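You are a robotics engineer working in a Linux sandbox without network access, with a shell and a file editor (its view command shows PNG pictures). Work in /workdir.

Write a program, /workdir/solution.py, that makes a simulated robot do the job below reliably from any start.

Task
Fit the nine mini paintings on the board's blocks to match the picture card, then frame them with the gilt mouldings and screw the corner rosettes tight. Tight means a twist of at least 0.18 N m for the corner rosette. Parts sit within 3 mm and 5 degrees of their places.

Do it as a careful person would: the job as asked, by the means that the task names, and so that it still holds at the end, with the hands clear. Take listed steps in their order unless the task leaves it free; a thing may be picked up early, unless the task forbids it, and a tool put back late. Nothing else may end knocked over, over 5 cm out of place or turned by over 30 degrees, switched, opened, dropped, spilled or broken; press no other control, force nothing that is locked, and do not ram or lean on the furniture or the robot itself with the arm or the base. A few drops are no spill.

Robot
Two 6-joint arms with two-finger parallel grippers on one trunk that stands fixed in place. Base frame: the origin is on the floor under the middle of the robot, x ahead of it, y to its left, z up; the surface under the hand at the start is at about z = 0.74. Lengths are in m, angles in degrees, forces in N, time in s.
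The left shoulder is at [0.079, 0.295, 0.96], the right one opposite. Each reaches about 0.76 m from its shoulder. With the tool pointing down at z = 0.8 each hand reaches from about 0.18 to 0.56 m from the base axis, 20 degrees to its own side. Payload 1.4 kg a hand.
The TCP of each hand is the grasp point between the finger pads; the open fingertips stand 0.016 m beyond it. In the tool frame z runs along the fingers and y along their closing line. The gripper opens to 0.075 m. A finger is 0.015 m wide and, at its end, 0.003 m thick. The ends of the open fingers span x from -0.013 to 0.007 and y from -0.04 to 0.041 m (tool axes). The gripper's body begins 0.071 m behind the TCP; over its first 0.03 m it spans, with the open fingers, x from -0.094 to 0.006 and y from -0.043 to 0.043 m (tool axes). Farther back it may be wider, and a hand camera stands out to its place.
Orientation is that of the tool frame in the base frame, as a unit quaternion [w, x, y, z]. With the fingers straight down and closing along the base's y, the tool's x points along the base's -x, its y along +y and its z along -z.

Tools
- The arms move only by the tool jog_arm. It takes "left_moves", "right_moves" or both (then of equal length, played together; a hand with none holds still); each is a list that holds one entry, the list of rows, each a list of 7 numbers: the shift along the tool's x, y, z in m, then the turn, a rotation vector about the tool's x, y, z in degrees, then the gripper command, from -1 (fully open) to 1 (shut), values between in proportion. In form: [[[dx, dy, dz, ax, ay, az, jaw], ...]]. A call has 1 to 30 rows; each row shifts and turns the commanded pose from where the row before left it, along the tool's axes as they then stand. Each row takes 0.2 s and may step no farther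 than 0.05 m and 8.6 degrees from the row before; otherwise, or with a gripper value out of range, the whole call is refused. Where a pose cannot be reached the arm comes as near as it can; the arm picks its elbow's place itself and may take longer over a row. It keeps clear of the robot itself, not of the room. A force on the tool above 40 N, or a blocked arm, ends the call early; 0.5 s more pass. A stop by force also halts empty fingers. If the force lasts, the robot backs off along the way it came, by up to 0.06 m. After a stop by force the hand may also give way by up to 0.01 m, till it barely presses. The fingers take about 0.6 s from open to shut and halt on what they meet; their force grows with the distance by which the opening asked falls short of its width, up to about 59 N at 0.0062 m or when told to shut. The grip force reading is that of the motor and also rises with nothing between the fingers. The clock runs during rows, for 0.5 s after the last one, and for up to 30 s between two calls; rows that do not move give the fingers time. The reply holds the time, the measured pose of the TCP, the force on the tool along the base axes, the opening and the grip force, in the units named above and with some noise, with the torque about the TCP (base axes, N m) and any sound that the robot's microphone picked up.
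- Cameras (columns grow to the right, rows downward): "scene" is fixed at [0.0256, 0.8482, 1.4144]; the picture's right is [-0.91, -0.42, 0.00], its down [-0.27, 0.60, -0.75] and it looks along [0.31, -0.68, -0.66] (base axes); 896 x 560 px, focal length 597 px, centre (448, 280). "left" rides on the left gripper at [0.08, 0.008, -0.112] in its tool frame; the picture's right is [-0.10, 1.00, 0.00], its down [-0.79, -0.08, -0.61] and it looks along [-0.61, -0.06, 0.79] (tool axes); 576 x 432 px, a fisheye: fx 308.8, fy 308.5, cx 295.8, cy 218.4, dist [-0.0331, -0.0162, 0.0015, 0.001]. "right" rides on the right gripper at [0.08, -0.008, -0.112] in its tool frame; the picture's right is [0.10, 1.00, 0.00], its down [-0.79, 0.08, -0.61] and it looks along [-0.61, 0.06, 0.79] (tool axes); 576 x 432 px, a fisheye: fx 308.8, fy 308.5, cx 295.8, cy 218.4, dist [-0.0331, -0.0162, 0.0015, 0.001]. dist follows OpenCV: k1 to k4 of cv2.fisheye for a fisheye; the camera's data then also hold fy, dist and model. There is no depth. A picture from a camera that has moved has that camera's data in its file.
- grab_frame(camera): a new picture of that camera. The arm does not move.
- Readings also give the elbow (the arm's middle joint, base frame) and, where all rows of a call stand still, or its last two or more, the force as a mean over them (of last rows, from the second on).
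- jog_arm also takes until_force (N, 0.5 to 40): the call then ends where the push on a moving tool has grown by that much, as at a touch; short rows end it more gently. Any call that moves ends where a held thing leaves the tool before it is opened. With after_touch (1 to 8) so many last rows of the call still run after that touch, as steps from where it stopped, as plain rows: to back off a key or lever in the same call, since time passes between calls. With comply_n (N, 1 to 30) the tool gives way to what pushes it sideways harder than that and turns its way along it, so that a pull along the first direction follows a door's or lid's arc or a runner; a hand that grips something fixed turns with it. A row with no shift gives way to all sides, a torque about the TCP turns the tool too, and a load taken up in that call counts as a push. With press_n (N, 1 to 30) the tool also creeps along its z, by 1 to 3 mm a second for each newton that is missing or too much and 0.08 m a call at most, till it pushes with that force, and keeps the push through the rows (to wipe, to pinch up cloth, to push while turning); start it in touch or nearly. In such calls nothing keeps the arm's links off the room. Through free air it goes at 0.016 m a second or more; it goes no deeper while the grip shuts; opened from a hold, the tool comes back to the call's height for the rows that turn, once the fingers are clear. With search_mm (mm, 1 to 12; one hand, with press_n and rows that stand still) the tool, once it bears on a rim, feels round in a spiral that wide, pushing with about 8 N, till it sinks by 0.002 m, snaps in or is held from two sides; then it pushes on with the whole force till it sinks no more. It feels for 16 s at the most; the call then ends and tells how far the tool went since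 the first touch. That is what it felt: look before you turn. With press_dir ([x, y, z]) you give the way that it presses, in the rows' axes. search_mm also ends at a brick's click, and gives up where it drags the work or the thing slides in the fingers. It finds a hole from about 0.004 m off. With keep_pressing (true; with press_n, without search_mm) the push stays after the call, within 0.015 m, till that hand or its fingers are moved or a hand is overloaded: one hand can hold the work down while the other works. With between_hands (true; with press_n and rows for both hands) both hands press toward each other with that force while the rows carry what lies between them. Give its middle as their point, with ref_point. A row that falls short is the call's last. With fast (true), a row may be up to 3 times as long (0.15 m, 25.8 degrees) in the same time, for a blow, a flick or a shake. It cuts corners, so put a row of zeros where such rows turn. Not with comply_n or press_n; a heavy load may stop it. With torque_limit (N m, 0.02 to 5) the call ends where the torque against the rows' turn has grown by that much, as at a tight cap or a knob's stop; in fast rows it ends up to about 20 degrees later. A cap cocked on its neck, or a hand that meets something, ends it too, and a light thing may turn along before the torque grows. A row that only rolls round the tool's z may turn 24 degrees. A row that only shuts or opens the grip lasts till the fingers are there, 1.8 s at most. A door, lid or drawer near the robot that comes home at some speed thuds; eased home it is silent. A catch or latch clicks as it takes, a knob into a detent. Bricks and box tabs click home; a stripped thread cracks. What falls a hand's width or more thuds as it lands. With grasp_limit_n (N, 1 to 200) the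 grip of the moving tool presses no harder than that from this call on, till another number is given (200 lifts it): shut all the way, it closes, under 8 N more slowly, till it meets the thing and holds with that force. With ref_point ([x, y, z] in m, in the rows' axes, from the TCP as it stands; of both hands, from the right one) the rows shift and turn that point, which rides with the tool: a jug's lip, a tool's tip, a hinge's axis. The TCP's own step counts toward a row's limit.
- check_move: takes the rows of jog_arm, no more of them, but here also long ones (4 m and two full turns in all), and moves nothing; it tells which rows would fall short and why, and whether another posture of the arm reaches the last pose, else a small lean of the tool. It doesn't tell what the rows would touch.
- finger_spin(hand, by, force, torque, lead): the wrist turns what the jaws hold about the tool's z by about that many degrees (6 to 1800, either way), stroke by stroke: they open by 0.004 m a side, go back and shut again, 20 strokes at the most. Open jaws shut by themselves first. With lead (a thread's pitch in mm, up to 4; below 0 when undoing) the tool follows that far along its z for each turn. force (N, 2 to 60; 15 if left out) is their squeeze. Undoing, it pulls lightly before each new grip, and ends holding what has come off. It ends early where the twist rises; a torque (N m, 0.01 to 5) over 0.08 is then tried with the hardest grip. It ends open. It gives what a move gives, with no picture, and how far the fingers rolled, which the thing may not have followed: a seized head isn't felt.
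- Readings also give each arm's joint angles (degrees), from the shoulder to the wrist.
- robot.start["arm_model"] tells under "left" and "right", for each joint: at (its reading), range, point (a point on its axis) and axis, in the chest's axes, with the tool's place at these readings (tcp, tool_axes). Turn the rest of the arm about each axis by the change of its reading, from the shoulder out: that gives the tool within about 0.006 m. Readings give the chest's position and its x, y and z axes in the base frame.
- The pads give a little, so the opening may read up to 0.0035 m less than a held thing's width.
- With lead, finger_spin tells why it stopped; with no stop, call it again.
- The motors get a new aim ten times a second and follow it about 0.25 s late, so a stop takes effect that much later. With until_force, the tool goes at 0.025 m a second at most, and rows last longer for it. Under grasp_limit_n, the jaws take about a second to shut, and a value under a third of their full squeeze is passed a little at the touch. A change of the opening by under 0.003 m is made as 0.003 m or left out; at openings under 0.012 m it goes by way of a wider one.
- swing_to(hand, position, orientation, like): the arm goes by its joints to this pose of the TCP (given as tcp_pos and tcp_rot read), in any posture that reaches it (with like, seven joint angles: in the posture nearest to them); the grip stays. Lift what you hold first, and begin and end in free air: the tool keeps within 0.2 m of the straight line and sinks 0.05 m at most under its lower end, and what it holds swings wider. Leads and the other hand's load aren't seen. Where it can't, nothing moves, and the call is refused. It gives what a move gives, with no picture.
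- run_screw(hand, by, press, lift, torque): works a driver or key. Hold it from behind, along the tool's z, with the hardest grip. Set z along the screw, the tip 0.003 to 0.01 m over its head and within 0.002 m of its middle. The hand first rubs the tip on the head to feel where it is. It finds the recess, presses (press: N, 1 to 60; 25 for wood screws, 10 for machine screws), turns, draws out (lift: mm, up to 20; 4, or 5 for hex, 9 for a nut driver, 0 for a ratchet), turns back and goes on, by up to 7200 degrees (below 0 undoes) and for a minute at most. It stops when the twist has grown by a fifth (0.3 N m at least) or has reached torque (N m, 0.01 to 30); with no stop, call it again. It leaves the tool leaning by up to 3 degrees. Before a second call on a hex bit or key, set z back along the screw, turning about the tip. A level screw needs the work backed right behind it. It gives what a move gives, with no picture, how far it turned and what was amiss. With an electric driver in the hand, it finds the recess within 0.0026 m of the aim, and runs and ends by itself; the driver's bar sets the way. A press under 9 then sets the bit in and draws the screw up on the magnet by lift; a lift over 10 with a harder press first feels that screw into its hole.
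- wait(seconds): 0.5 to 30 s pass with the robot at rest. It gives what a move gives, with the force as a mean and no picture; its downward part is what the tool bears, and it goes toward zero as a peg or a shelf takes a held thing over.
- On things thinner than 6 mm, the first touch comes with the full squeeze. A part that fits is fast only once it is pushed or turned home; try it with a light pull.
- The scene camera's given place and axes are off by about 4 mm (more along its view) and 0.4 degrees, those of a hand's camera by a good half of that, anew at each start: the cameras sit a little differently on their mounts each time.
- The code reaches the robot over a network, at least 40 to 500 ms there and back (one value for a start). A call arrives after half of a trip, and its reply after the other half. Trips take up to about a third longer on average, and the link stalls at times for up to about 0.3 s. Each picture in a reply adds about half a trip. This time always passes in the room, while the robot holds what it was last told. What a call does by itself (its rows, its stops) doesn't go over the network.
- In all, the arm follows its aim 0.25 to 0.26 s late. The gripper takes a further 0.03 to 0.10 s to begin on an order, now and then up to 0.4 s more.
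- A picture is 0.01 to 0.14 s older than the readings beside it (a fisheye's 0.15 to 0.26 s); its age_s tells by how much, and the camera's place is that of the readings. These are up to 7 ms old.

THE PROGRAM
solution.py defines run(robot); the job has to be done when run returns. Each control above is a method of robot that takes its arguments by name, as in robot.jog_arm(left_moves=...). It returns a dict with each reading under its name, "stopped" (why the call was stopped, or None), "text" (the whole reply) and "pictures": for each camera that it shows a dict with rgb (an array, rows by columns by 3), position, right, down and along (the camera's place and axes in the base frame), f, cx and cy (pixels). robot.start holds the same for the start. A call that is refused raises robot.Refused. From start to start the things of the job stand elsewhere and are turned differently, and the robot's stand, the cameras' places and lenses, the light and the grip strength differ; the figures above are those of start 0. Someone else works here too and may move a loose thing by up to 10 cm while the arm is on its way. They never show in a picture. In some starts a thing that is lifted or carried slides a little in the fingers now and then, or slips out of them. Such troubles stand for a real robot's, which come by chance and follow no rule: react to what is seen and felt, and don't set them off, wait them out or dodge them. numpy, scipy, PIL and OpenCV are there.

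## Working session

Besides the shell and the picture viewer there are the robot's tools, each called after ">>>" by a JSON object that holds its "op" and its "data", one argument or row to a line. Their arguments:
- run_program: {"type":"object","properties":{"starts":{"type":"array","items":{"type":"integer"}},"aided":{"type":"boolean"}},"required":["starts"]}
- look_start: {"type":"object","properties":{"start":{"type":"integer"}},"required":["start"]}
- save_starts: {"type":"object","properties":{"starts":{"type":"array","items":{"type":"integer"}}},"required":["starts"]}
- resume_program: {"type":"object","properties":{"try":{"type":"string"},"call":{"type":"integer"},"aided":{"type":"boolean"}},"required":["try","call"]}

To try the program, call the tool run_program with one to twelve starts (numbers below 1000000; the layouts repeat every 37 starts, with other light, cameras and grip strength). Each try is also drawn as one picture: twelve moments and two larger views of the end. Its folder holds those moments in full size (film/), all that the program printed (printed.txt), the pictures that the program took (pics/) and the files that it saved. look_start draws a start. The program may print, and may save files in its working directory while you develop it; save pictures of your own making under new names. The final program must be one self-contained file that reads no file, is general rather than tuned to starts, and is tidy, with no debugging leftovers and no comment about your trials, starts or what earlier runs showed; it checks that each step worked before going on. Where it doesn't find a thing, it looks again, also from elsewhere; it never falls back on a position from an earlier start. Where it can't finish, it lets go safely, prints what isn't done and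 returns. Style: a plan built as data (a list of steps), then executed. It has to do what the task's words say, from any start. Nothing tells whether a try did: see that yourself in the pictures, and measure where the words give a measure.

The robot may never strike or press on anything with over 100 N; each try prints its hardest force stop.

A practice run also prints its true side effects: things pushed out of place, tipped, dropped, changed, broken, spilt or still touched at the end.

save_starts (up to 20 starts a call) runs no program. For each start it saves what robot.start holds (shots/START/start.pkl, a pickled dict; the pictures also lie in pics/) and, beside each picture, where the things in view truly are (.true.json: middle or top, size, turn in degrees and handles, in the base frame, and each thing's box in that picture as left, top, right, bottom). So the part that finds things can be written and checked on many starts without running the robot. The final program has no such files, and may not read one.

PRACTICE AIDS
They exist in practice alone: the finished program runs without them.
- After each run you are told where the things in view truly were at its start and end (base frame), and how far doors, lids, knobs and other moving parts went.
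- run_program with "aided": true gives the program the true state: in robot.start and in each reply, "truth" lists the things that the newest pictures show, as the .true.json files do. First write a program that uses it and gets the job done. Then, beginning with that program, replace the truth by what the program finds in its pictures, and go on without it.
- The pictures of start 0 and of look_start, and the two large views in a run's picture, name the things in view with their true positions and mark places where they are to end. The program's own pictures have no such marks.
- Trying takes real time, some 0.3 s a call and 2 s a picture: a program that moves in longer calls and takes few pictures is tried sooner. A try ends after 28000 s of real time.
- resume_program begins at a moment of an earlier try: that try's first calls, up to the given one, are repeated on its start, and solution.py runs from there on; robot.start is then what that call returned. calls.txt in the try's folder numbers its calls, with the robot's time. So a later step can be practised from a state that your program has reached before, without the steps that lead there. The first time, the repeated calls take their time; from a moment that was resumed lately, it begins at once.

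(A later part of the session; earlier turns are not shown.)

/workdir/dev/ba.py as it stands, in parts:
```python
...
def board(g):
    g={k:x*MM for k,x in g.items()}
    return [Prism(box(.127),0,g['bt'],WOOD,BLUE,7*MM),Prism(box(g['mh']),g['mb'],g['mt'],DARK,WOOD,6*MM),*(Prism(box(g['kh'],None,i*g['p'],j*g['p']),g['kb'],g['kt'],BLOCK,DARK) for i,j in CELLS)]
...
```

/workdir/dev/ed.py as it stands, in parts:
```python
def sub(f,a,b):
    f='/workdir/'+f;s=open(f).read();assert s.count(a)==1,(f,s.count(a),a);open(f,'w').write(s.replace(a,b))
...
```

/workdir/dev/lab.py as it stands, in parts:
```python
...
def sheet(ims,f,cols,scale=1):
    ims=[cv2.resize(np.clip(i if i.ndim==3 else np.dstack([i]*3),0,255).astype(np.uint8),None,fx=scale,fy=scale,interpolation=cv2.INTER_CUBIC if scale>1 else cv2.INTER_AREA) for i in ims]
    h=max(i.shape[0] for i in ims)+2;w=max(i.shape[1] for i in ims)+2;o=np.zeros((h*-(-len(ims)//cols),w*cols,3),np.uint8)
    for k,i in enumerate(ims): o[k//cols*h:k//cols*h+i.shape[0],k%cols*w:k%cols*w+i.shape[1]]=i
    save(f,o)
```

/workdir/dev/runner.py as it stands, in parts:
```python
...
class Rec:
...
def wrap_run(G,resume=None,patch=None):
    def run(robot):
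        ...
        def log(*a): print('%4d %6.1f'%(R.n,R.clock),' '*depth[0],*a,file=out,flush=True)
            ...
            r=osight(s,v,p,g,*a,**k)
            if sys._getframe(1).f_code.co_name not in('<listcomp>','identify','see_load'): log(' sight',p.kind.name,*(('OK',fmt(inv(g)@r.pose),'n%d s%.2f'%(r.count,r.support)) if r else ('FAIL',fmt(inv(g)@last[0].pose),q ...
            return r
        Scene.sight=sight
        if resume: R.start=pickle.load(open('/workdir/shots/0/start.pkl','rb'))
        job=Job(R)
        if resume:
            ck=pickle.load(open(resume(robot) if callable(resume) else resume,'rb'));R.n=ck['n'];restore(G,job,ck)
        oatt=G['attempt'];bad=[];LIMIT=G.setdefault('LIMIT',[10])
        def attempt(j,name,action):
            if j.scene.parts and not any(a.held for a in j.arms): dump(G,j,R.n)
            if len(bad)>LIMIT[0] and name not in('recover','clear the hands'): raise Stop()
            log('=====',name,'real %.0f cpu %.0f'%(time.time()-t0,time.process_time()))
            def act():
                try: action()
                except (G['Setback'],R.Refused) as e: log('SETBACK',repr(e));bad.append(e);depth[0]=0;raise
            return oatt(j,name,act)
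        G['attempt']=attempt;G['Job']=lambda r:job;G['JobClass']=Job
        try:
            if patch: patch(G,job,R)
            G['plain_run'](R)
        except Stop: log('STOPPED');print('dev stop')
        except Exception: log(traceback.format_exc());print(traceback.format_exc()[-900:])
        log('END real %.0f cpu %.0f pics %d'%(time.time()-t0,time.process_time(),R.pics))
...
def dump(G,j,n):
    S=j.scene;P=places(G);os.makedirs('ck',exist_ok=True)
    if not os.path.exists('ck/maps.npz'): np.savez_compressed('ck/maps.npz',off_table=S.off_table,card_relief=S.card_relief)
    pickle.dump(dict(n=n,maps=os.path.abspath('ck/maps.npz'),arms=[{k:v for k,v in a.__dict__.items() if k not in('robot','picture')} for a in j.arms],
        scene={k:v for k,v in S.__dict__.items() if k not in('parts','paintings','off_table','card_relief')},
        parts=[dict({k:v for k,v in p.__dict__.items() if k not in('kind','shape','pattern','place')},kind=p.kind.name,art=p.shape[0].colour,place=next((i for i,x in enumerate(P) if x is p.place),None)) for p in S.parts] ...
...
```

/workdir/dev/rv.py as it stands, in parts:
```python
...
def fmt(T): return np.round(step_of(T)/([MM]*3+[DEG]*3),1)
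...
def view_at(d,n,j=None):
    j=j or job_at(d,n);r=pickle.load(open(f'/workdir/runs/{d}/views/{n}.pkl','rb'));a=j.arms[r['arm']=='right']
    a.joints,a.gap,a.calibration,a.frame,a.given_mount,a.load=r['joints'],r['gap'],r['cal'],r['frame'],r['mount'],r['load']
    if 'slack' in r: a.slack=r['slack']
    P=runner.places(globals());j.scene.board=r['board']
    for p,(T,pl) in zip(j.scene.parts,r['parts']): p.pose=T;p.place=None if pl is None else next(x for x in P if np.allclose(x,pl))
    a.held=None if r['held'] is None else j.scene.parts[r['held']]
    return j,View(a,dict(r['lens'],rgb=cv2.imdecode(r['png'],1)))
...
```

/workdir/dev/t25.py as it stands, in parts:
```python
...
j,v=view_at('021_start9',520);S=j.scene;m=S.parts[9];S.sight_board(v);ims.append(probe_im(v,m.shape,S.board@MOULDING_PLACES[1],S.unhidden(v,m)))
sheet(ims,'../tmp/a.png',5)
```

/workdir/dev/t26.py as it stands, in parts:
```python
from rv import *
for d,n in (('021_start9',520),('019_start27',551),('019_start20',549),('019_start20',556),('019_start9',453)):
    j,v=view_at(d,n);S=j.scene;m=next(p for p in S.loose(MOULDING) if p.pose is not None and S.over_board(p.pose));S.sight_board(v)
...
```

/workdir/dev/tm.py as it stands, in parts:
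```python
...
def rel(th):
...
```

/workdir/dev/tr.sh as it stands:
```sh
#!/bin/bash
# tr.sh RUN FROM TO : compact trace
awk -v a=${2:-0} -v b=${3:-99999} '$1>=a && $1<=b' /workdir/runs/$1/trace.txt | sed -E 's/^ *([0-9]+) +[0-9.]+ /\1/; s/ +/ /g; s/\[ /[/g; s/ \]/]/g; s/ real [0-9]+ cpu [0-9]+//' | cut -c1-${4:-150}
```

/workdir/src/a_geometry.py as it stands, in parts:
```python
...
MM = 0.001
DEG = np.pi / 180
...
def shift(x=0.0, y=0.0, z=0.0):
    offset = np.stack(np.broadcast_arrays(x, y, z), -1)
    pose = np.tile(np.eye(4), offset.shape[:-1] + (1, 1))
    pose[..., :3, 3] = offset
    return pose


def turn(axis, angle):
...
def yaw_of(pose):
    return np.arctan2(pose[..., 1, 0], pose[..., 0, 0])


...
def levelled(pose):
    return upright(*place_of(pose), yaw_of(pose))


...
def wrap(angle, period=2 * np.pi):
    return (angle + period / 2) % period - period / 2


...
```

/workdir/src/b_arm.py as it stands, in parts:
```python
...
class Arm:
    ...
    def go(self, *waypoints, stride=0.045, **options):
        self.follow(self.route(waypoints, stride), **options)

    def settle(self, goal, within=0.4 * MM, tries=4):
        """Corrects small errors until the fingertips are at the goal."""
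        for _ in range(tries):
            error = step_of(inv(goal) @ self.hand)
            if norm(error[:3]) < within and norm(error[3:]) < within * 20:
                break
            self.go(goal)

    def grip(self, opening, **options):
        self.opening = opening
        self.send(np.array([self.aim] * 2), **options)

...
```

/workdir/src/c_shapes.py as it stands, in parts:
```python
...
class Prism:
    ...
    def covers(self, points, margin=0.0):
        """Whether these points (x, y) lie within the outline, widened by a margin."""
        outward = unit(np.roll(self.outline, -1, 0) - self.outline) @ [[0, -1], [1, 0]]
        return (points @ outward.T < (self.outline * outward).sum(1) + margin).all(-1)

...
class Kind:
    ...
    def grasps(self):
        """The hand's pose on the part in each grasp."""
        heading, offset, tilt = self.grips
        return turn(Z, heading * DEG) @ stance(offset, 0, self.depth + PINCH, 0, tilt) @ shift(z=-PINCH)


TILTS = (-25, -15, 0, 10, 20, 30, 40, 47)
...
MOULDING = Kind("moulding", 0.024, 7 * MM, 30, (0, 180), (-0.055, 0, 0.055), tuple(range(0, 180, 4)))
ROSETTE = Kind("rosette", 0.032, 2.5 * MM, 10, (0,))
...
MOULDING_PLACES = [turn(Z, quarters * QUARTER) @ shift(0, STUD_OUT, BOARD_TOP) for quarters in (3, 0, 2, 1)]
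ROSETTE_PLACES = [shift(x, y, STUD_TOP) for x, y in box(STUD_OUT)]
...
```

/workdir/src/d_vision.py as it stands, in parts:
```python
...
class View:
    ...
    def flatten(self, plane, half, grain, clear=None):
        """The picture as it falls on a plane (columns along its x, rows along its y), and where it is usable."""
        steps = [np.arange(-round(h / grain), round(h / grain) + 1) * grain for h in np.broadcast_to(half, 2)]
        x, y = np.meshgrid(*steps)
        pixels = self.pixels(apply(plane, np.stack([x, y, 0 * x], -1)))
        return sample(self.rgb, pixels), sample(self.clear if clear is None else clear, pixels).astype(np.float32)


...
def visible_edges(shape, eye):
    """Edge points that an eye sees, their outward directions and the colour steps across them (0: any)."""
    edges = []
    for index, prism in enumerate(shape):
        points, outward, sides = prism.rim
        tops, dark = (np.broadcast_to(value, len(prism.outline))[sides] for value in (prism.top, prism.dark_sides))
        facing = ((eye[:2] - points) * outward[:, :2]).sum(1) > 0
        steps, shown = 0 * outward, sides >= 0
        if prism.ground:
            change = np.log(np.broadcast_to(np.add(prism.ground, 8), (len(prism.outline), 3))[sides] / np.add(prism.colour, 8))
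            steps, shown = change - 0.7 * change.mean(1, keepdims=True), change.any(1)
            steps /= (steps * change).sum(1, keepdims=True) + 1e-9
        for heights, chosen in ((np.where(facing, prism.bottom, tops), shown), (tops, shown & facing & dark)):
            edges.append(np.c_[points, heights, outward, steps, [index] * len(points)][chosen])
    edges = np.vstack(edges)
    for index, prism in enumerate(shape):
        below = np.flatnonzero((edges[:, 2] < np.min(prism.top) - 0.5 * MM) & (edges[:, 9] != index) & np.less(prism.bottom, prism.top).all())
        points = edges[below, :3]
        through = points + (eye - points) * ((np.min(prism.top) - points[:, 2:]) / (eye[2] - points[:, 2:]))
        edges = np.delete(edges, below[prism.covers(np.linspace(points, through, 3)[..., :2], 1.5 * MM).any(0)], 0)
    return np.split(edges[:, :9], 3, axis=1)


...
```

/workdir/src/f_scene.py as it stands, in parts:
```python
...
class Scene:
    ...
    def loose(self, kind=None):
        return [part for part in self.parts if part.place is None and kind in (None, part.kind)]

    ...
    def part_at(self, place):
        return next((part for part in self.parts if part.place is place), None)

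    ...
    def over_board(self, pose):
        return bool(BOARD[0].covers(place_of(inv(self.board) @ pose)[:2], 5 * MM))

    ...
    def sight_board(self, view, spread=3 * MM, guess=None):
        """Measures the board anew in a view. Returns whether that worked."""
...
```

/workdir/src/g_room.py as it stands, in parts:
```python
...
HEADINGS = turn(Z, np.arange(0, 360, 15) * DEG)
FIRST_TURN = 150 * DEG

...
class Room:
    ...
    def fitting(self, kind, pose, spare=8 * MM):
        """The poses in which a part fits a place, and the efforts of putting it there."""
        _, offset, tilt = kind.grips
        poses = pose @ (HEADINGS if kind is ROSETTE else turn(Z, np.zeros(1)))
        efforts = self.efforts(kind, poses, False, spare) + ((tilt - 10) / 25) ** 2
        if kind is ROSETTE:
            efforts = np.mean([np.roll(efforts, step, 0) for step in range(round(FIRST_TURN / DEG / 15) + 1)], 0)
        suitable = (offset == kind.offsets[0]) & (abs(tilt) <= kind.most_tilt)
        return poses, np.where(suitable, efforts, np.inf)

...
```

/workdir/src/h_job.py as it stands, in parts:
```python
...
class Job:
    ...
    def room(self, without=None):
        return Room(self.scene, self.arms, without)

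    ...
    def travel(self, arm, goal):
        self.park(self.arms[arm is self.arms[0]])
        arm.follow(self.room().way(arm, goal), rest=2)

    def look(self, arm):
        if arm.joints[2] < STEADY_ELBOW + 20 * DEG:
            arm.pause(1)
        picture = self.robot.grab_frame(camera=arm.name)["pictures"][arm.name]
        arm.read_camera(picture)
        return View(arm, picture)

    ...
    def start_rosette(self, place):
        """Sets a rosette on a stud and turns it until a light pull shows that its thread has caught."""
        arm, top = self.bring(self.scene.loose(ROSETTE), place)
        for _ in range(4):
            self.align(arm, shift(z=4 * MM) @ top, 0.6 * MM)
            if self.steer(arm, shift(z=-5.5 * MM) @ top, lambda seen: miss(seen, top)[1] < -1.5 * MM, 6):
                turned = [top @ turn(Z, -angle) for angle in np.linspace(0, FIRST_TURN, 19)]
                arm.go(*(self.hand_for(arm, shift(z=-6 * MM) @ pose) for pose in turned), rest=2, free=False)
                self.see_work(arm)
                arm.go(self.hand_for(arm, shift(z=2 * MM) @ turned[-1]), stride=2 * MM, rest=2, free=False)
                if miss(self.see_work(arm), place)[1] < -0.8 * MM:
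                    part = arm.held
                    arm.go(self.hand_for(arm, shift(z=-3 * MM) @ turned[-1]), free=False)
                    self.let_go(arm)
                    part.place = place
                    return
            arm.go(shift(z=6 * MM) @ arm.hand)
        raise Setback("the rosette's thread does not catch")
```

View /workdir/runs/023_start9/film.png

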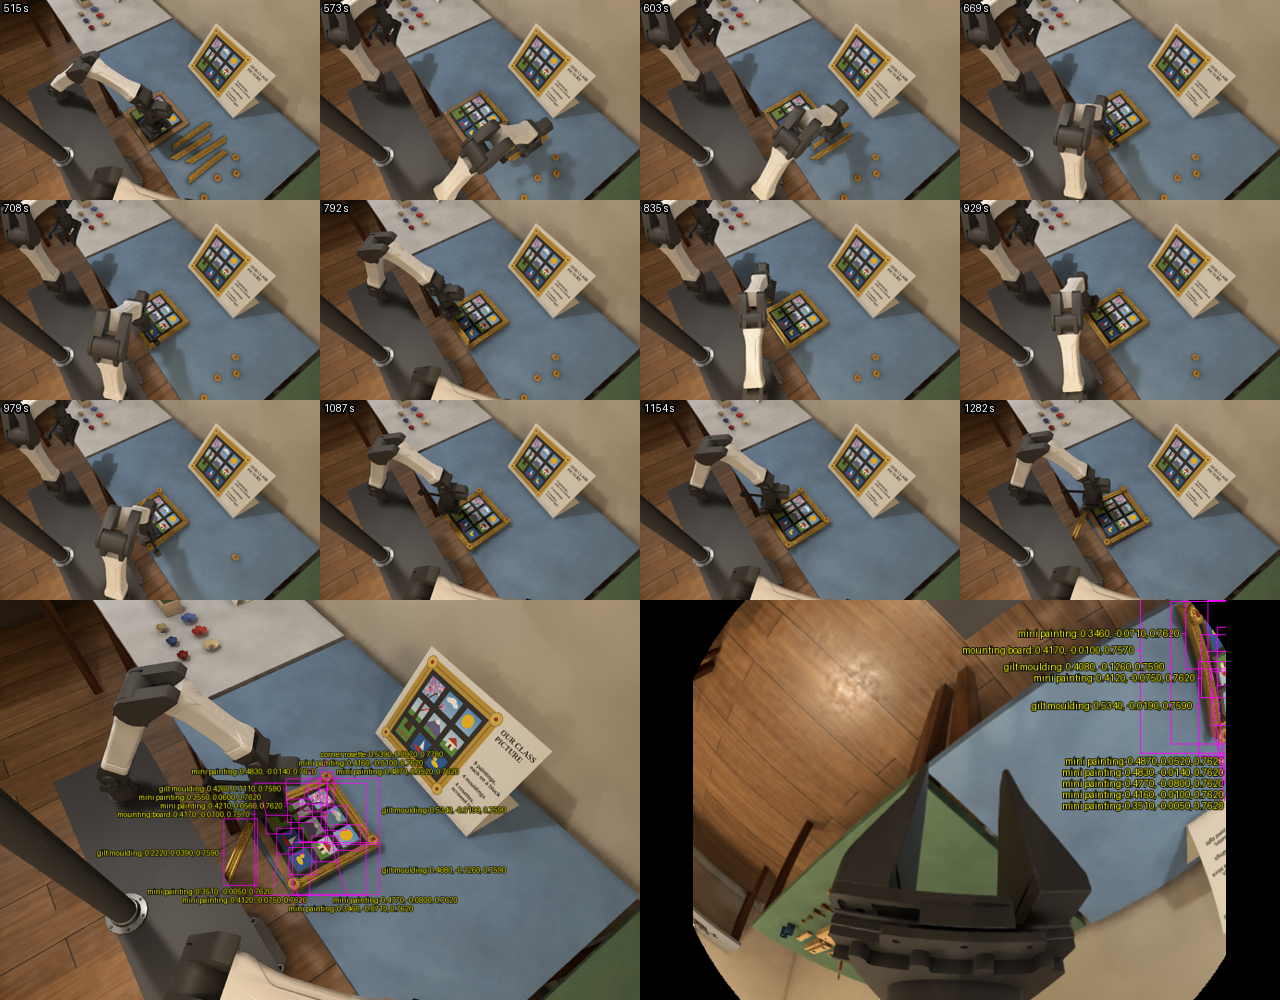

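```bash
cd /workdir
python - <<'E'
import sys;sys.path.insert(0,'dev')
from ed import *
sub('src/d_vision.py',"prism.covers(np.linspace(points, through, 3)[..., :2], 1.5 * MM)","prism.covers(np.linspace(points, through, 4)[1:, :, :2], 1.5 * MM)")
sub('src/g_room.py',"FIRST_TURN = 150 * DEG","STROKE = 180 * DEG")
sub('src/g_room.py',"round(FIRST_TURN /","round(STROKE /")
sub('src/h_job.py',"np.linspace(0, FIRST_TURN, 19)","np.linspace(0, STROKE, 23)")
sub('dev/runner.py',"        oatt=G['attempt']","        if resume: dump(G,job,R.n)\n        oatt=G['attempt']")
E
cat > dev/px1.py <<'E'
import numpy as np
def patch(G,job,R):
    globals().update({k:v for k,v in G.items() if k not in('patch',)})
    import tm;log=R.log
    def tr():
        b,o=tm.rel(R.truth);log('TRUTH',b and (b['centre'][:2],b['yaw']),o)
    def run(robot):
        S=job.scene;place=ROSETTE_PLACES[1];part=S.part_at(place)
        poses,eff=job.room(part).fitting(ROSETTE,S.board@place);k,a,g=np.unravel_index(eff.argmin(),eff.shape);arm=job.arms[a];gr=shift(z=1.5*MM)@ROSETTE.grasps[g];log(k*15,arm.name,TILTS[g],eff.min())
        depth=2.2*MM;arm.opening=.044
        def H(ang,dz=0): return levelled(S.board)@place@shift(z=dz-depth)@HEADINGS[k]@turn(Z,-ang)@gr
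        job.travel(arm,H(0,.03))
        for i in range(14):
            arm.go(H(0,6*MM),rest=2);v=job.look(arm);ok=S.sight_board(v);tr()
            arm.go(H(0),stride=5*MM,rest=2);arm.settle(H(0),1*MM,2);e0=fmt(inv(H(0))@arm.hand)[:3];arm.grip(0);e1=fmt(inv(H(0))@arm.hand)[:3]
            if i<10:
                arm.go(*[H(t,-t/(2*np.pi)*MM-1*MM) for t in np.linspace(0,STROKE,23)[1:]],rest=1,free=False)
                log(i,ok,e0,e1,fmt(inv(H(STROKE))@arm.hand),'gap',arm.gap,'F',arm.force,'T',arm.torque[2])
            else:
                for t in np.arange(12,181,12)*DEG:
                    arm.go(H(t,-t/(2*np.pi)*MM-1*MM),rest=2,free=False);log(i,round(t/DEG),fmt(inv(H(t))@arm.hand),'gap',arm.gap,'F',arm.force,'T',arm.torque[2])
                    if abs(arm.torque[2])>.12: job.look(arm);tr()
                    if abs(arm.torque[2])>.6 or abs(fmt(inv(H(t))@arm.hand)[5])>6: break
            depth+=.5*MM
            arm.go(arm.hand,free=False);arm.grip(.044);t=wrap(yaw_of(H(0))-yaw_of(arm.hand)-np.pi/2)+np.pi/2
            arm.go(*[H(x,6*MM) for x in np.linspace(t,0,14)],free=False,rest=0)
            if t<STROKE-10*DEG: break
        arm.go(H(0,.04),rest=2);job.look(arm);tr()
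    G['plain_run']=run
E
python dev/build.py dev /workdir/runs/022_start9/ck/829.pkl px1
```

```text
1651 lines
```

>>> {"op": "resume_program", "data": {
  "try": "runs/022_start9",
  "call": 829,
  "aided": true
}}

```text
start 9: the program ran to its end; ended at 1302 s after 140 calls; force stops 0; side effects: none; picture: runs/024_start9/film.png
truly, at the start (base frame, m): mounting board middle [0.449, -0.011, 0.757], turned -91.0 degrees; mini painting middle [0.576, 0.299, 0.746], turned -34.0 degrees; mini painting middle [0.382, 0.293, 0.746], turned 3.0 degrees; mini painting middle [0.438, 0.479, 0.746], turned -87.0 degrees; mini painting middle [0.661, 0.288, 0.746], turned 3.0 degrees; mini painting middle [0.481, 0.346, 0.746], turned -46.0 degrees; mini painting middle [0.647, 0.014, 0.746], turned 53.0 degrees; mini painting middle [0.65, 0.412, 0.746], turned 102.0 degrees; mini painting middle [0.527, 0.186, 0.746], turned 73.0 degrees; mini painting middle [0.614, 0.179, 0.746], turned -19.0 degrees; gilt moulding middle [0.503, -0.201, 0.747], turned 0.0 degrees; gilt moulding middle [0.468, -0.254, 0.747], turned 178.0 degrees; gilt moulding middle [0.515, -0.308, 0.747], turned 177.0 degrees; gilt moulding middle [0.469, -0.362, 0.747], turned 1.0 degrees; corner rosette middle [0.365, -0.459, 0.746], turned -125.0 degrees; corner rosette middle [0.469, -0.43, 0.746], turned 6.0 degrees
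truly, at the end (base frame, m): mounting board middle [0.406, -0.022, 0.757], turned -88.0 degrees; mini painting middle [0.47, 0.046, 0.762], turned -87.0 degrees; mini painting middle [0.473, -0.02, 0.762], turned -88.0 degrees; mini painting middle [0.474, -0.086, 0.762], turned -88.0 degrees; mini painting middle [0.404, 0.044, 0.762], turned -88.0 degrees; mini painting middle [0.406, -0.022, 0.762], turned -89.0 degrees; mini painting middle [0.408, -0.088, 0.762], turned -87.0 degrees; mini painting middle [0.339, 0.041, 0.762], turned -89.0 degrees; mini painting middle [0.34, -0.024, 0.762], turned -89.0 degrees; mini painting middle [0.342, -0.09, 0.762], turned -88.0 degrees; gilt moulding middle [0.409, -0.139, 0.759], turned 1.0 degrees; gilt moulding middle [0.289, -0.027, 0.759], turned -89.0 degrees; gilt moulding middle [0.403, 0.093, 0.759], turned -179.0 degrees; gilt moulding middle [0.524, -0.02, 0.759], turned 91.0 degrees; corner rosette middle [0.518, 0.096, 0.778], turned 92.0 degrees; corner rosette middle [0.288, 0.089, 0.772], turned 104.0 degrees
```

```bash
cd /workdir; dev/tr.sh 024_start9 0 9999 200 | sed "s/'//g; s/, /,/g"
```

```text
829 60 left 10 0.0
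833 TRUTH ([0.403,-0.023],-87.0) {M2: (1,2,-1,0),M3: (-1,3,-1,0),M1: (1,0,-1,0),M0: (2,3,-1,0),R0: (1,-1,38,93,0),R1: (1,0,38,-27,0)}
837 0 True [0.5 0.3 0.] [0.6 0.6 -0.] [-1.2 -0.1 -0.1 0.3 0.2 0.6] gap 0.0308 F [1.9 -1.5 1.2] T 0.04
842 TRUTH ([0.403,-0.023],-87.0) {M2: (1,3,-1,0),M3: (-1,3,-1,0),M1: (0,0,-1,0),M0: (2,3,-1,0),R0: (0,-1,38,94,0),R1: (1,0,38,153,0)}
847 1 True [0.8 -0.8 -0.1] [0.6 0.6 0.1] [-2.8 0.3 0.5 0.2 0.1 0.9] gap 0.0308 F [1.9 -0.5 -0.6] T 0.01
852 TRUTH ([0.404,-0.023],-87.0) {M2: (2,2,-1,0),M3: (-1,3,-1,0),M1: (0,0,-1,0),M0: (2,2,-1,0),R0: (0,-1,38,93,0),R1: (0,0,37,-26,0)}
857 2 True [2.3 -1.4 0.7] [2.3 -0. 1.1] [-0.3 -0. 1.3 0.3 0.3 0.6] gap 0.0308 F [1.4 -0.7 0.7] T 0.05
862 TRUTH ([0.404,-0.023],-87.0) {M2: (2,2,-1,0),M3: (-1,3,-1,0),M1: (0,0,-1,0),M0: (2,3,-1,0),R0: (0,-1,38,93,0),R1: (1,0,37,155,0)}
866 3 True [0.1 0.2 -0.8] [0.2 0.3 -0.9] [-3. 0.1 -0.1 0.1 0.2 0.7] gap 0.0308 F [2.4 -2.7 -1.4] T 0.01
871 TRUTH ([0.404,-0.023],-87.0) {M2: (1,2,-1,0),M3: (0,2,-1,0),M1: (1,0,-1,0),M0: (2,3,-2,0),R0: (1,-1,38,93,0),R1: (1,1,36,-25,0)}
875 4 True [0.3 -0.2 0.3] [0.3 -0. 0.3] [-3.1 0.3 0.8 0.1 0.3 0.9] gap 0.0308 F [3.1 -0.2 0.3] T 0.0
880 TRUTH ([0.404,-0.023],-88.0) {M2: (0,2,0,0),M3: (-2,2,0,0),M1: (-1,0,0,0),M0: (0,3,-1,0),R0: (-1,1,38,93,0),R1: (-1,-1,36,156,0)}
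884 5 True [0.1 -0.5 0.] [0.3 -0. 0.3] [-2.5 0.7 0.7 0. 0.3 0.5] gap 0.0308 F [1.1 0.3 0.6] T 0.07
889 TRUTH ([0.405,-0.023],-88.0) {M2: (0,2,0,0),M3: (-2,3,0,0),M1: (-2,0,0,0),M0: (0,2,-1,0),R0: (-1,1,38,93,0),R1: (-1,-1,35,-23,0)}
894 6 True [0.1 -1. 0.7] [0.3 -0.9 1.7] [-3.3 0.7 1.5 0.2 0.5 0.9] gap 0.0308 F [1.9 -0.3 1.1] T 0.05
899 TRUTH ([0.405,-0.023],-88.0) {M2: (0,2,0,0),M3: (-2,2,0,0),M1: (-1,0,0,0),M0: (1,3,-1,0),R0: (-1,0,38,93,0),R1: (0,-1,35,158,0)}
904 7 True [0.3 -1.2 0.2] [0.2 -0.3 0.6] [-2.5 0.4 0.5 0.4 0. 0.9] gap 0.0304 F [3.3 0.4 -0.3] T 0.01
909 TRUTH ([0.405,-0.023],-88.0) {M2: (0,2,0,0),M3: (-2,2,0,0),M1: (-1,0,0,0),M0: (1,3,-1,0),R0: (0,0,38,93,0),R1: (0,-1,34,-20,0)}
913 8 True [0.2 0.9 -0.4] [0.1 0.5 -0.4] [-1.8 0.2 -0.4 0.3 -0.3 0.8] gap 0.0304 F [2.7 -0.9 -0.5] T 0.02
918 TRUTH ([0.405,-0.023],-88.0) {M2: (0,2,0,0),M3: (-2,2,0,0),M1: (-1,0,0,0),M0: (1,3,-1,0),R0: (0,0,38,93,0),R1: (0,-1,34,161,0)}
923 9 True [-0.9 -1.4 0.2] [-0.5 0.1 0.3] [-5.4 0.8 1. 0.2 0.5 0.8] gap 0.0304 F [2.3 0.1 0.] T -0.02
928 TRUTH ([0.406,-0.023],-88.0) {M2: (1,2,0,0),M3: (-1,3,-1,0),M1: (-1,0,-1,0),M0: (1,2,-1,0),R0: (-1,0,38,93,0),R1: (-1,0,33,-17,0)}
932 10 12 [-0.5 0.9 -0.6 0.3 -0.1 0.2] gap 0.0304 F [1.4 -0.9 0.7] T -0.02
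933 10 24 [-0.3 1.1 -0.7 0.3 0.1 0.3] gap 0.0304 F [-1.6 1.1 1.5] T 0.01
934 10 36 [0.1 1.1 -0.7 0.3 0.1 0.6] gap 0.0304 F [-0.3 0.4 0.9] T 0.05
935 10 48 [0.3 1.5 -0.7 0.3 0.3 0.5] gap 0.0304 F [-0.1 2.3 -0.4] T -0.03
936 10 60 [-0.3 1.5 -0.8 0.3 0.2 0.6] gap 0.0301 F [-0.7 1. 1.1] T 0.03
937 10 72 [-0.5 1.9 -0.7 0.3 0.5 0.5] gap 0.0301 F [-0.6 2.1 0.4] T 0.04
938 10 84 [-0.6 2.3 -0.5 0.2 0.4 0.5] gap 0.0301 F [-0.4 1.4 2.5] T 0.04
939 10 96 [-0.9 2.4 -0.5 0.2 0.4 0.5] gap 0.0301 F [-0.7 1.4 1.9] T -0.01
940 10 108 [-1.5 2.5 -0.4 0.1 0.4 0.4] gap 0.0301 F [0. 0.1 2.1] T -0.01
941 10 120 [-1.7 2.2 -0.4 0.1 0.4 0.6] gap 0.0301 F [-0.5 0.7 2.5] T 0.01
942 10 132 [-2.4 2.3 -0.4 0. 0.4 0.7] gap 0.0301 F [0. -0.8 2.8] T 0.0
943 10 144 [-2.5 2.2 -0. 0.2 0.5 0.9] gap 0.0301 F [2.8 0.8 -1.3] T -0.02
944 10 156 [-2.7 2.1 0.1 0.3 0.3 0.9] gap 0.0301 F [2.9 0.1 -1.] T 0.04
945 10 168 [-3. 1.8 -0.1 0.2 0.3 0.9] gap 0.0301 F [0.9 0.1 -1.] T 0.0
946 10 180 [-3.2 1.2 0.1 0.3 0.5 0.9] gap 0.0301 F [1.5 -0.2 -0.8] T 0.01
951 TRUTH ([0.406,-0.023],-88.0) {M2: (1,2,-1,0),M3: (-1,2,-1,0),M1: (0,1,-1,0),M0: (1,3,-1,0),R0: (0,0,38,93,0),R1: (0,0,33,165,0)}
956 11 12 [-0. -0.1 -1.1 -0.1 -0.1 0.3] gap 0.0301 F [-0.2 -0.2 -0.5] T 0.04
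957 11 24 [-0. 0.2 -1.2 -0.1 -0.1 0.4] gap 0.0301 F [-0.9 1.6 1.9] T 0.04
958 11 36 [-0.3 1.2 -1.3 0. 0.1 0.4] gap 0.0301 F [-0.7 0.7 0.2] T 0.06
959 11 48 [-0.3 1.9 -1.3 0.4 0.2 1.9] gap 0.0301 F [-1.1 0.6 -0.8] T 0.29
960 TRUTH ([0.406,-0.023],-88.0) {M2: (1,2,-1,0),M3: (-1,2,-1,0),M1: (0,1,-1,0),M0: (1,3,-1,0),R0: (0,0,38,93,0),R1: (0,0,32,120,0)}
961 11 60 [0.2 2.3 -1.3 0.7 0. 3.8] gap 0.0297 F [-1.5 0.2 2.] T 0.5
962 TRUTH ([0.406,-0.022],-88.0) {M2: (1,3,-1,0),M3: (-1,2,-1,0),M1: (0,0,-1,0),M0: (2,3,-1,0),R0: (1,-1,38,92,0),R1: (1,0,32,112,0)}
963 11 72 [0.3 2.9 -1.2 1. -0. 5.6] gap 0.0301 F [-0.5 0.2 -0.1] T 0.83
964 TRUTH ([0.406,-0.022],-88.0) {M2: (1,2,-1,0),M3: (-1,2,-1,0),M1: (1,0,-1,0),M0: (2,3,-1,0),R0: (1,-1,38,92,0),R1: (1,0,32,104,0)}
969 TRUTH ([0.406,-0.022],-88.0) {M2: (1,2,-1,0),M3: (-1,2,-1,0),M1: (1,0,-1,0),M0: (2,3,-1,0),R0: (1,-1,38,92,0),R1: (1,0,32,104,0)}
969 END pics 16
```

```bash
cd /workdir
cd dev; cat > t27.py <<'E'
from rv import *
ims=[]
for d,n,ks in (('022_start9',452,[0]),('022_start9',511,[2]),('022_start9',549,[3,2,0]),('022_start9',625,[3,1]),('019_start9',453,[0]),('019_start27',551,None),('019_start20',556,None),('024_start9',969,[1,3]),('022_start9',740,[2,3])):
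    j,v=view_at(d,n);S=j.scene;S.sight_board(v)
    if ks is None:
        m=next(p for p in S.loose(MOULDING) if p.pose is not None and S.over_board(p.pose));ks=[min(range(4),key=lambda k:norm((S.board@MOULDING_PLACES[k]-m.pose)[:2,3]))]
    for k in ks:
        rgb,us=v.flatten(S.board@MOULDING_PLACES[k]@shift(z=.013),(.125,.02),.33*MM);im=rgb*(150/np.percentile(rgb[40:80],90))*(.6+.4*us[...,None]);im[60,::8]=(0,255,0);im[24,::8]=im[96,::8]=(255,0,0)
        cv2.putText(im,'%s %d M%d'%(d[4:],n,k),(3,14),0,.5,(255,255,255),1);ims.append(im)
sheet(ims,'../tmp/a.png',2)
E
python t27.py
```

```text
(no output)
```

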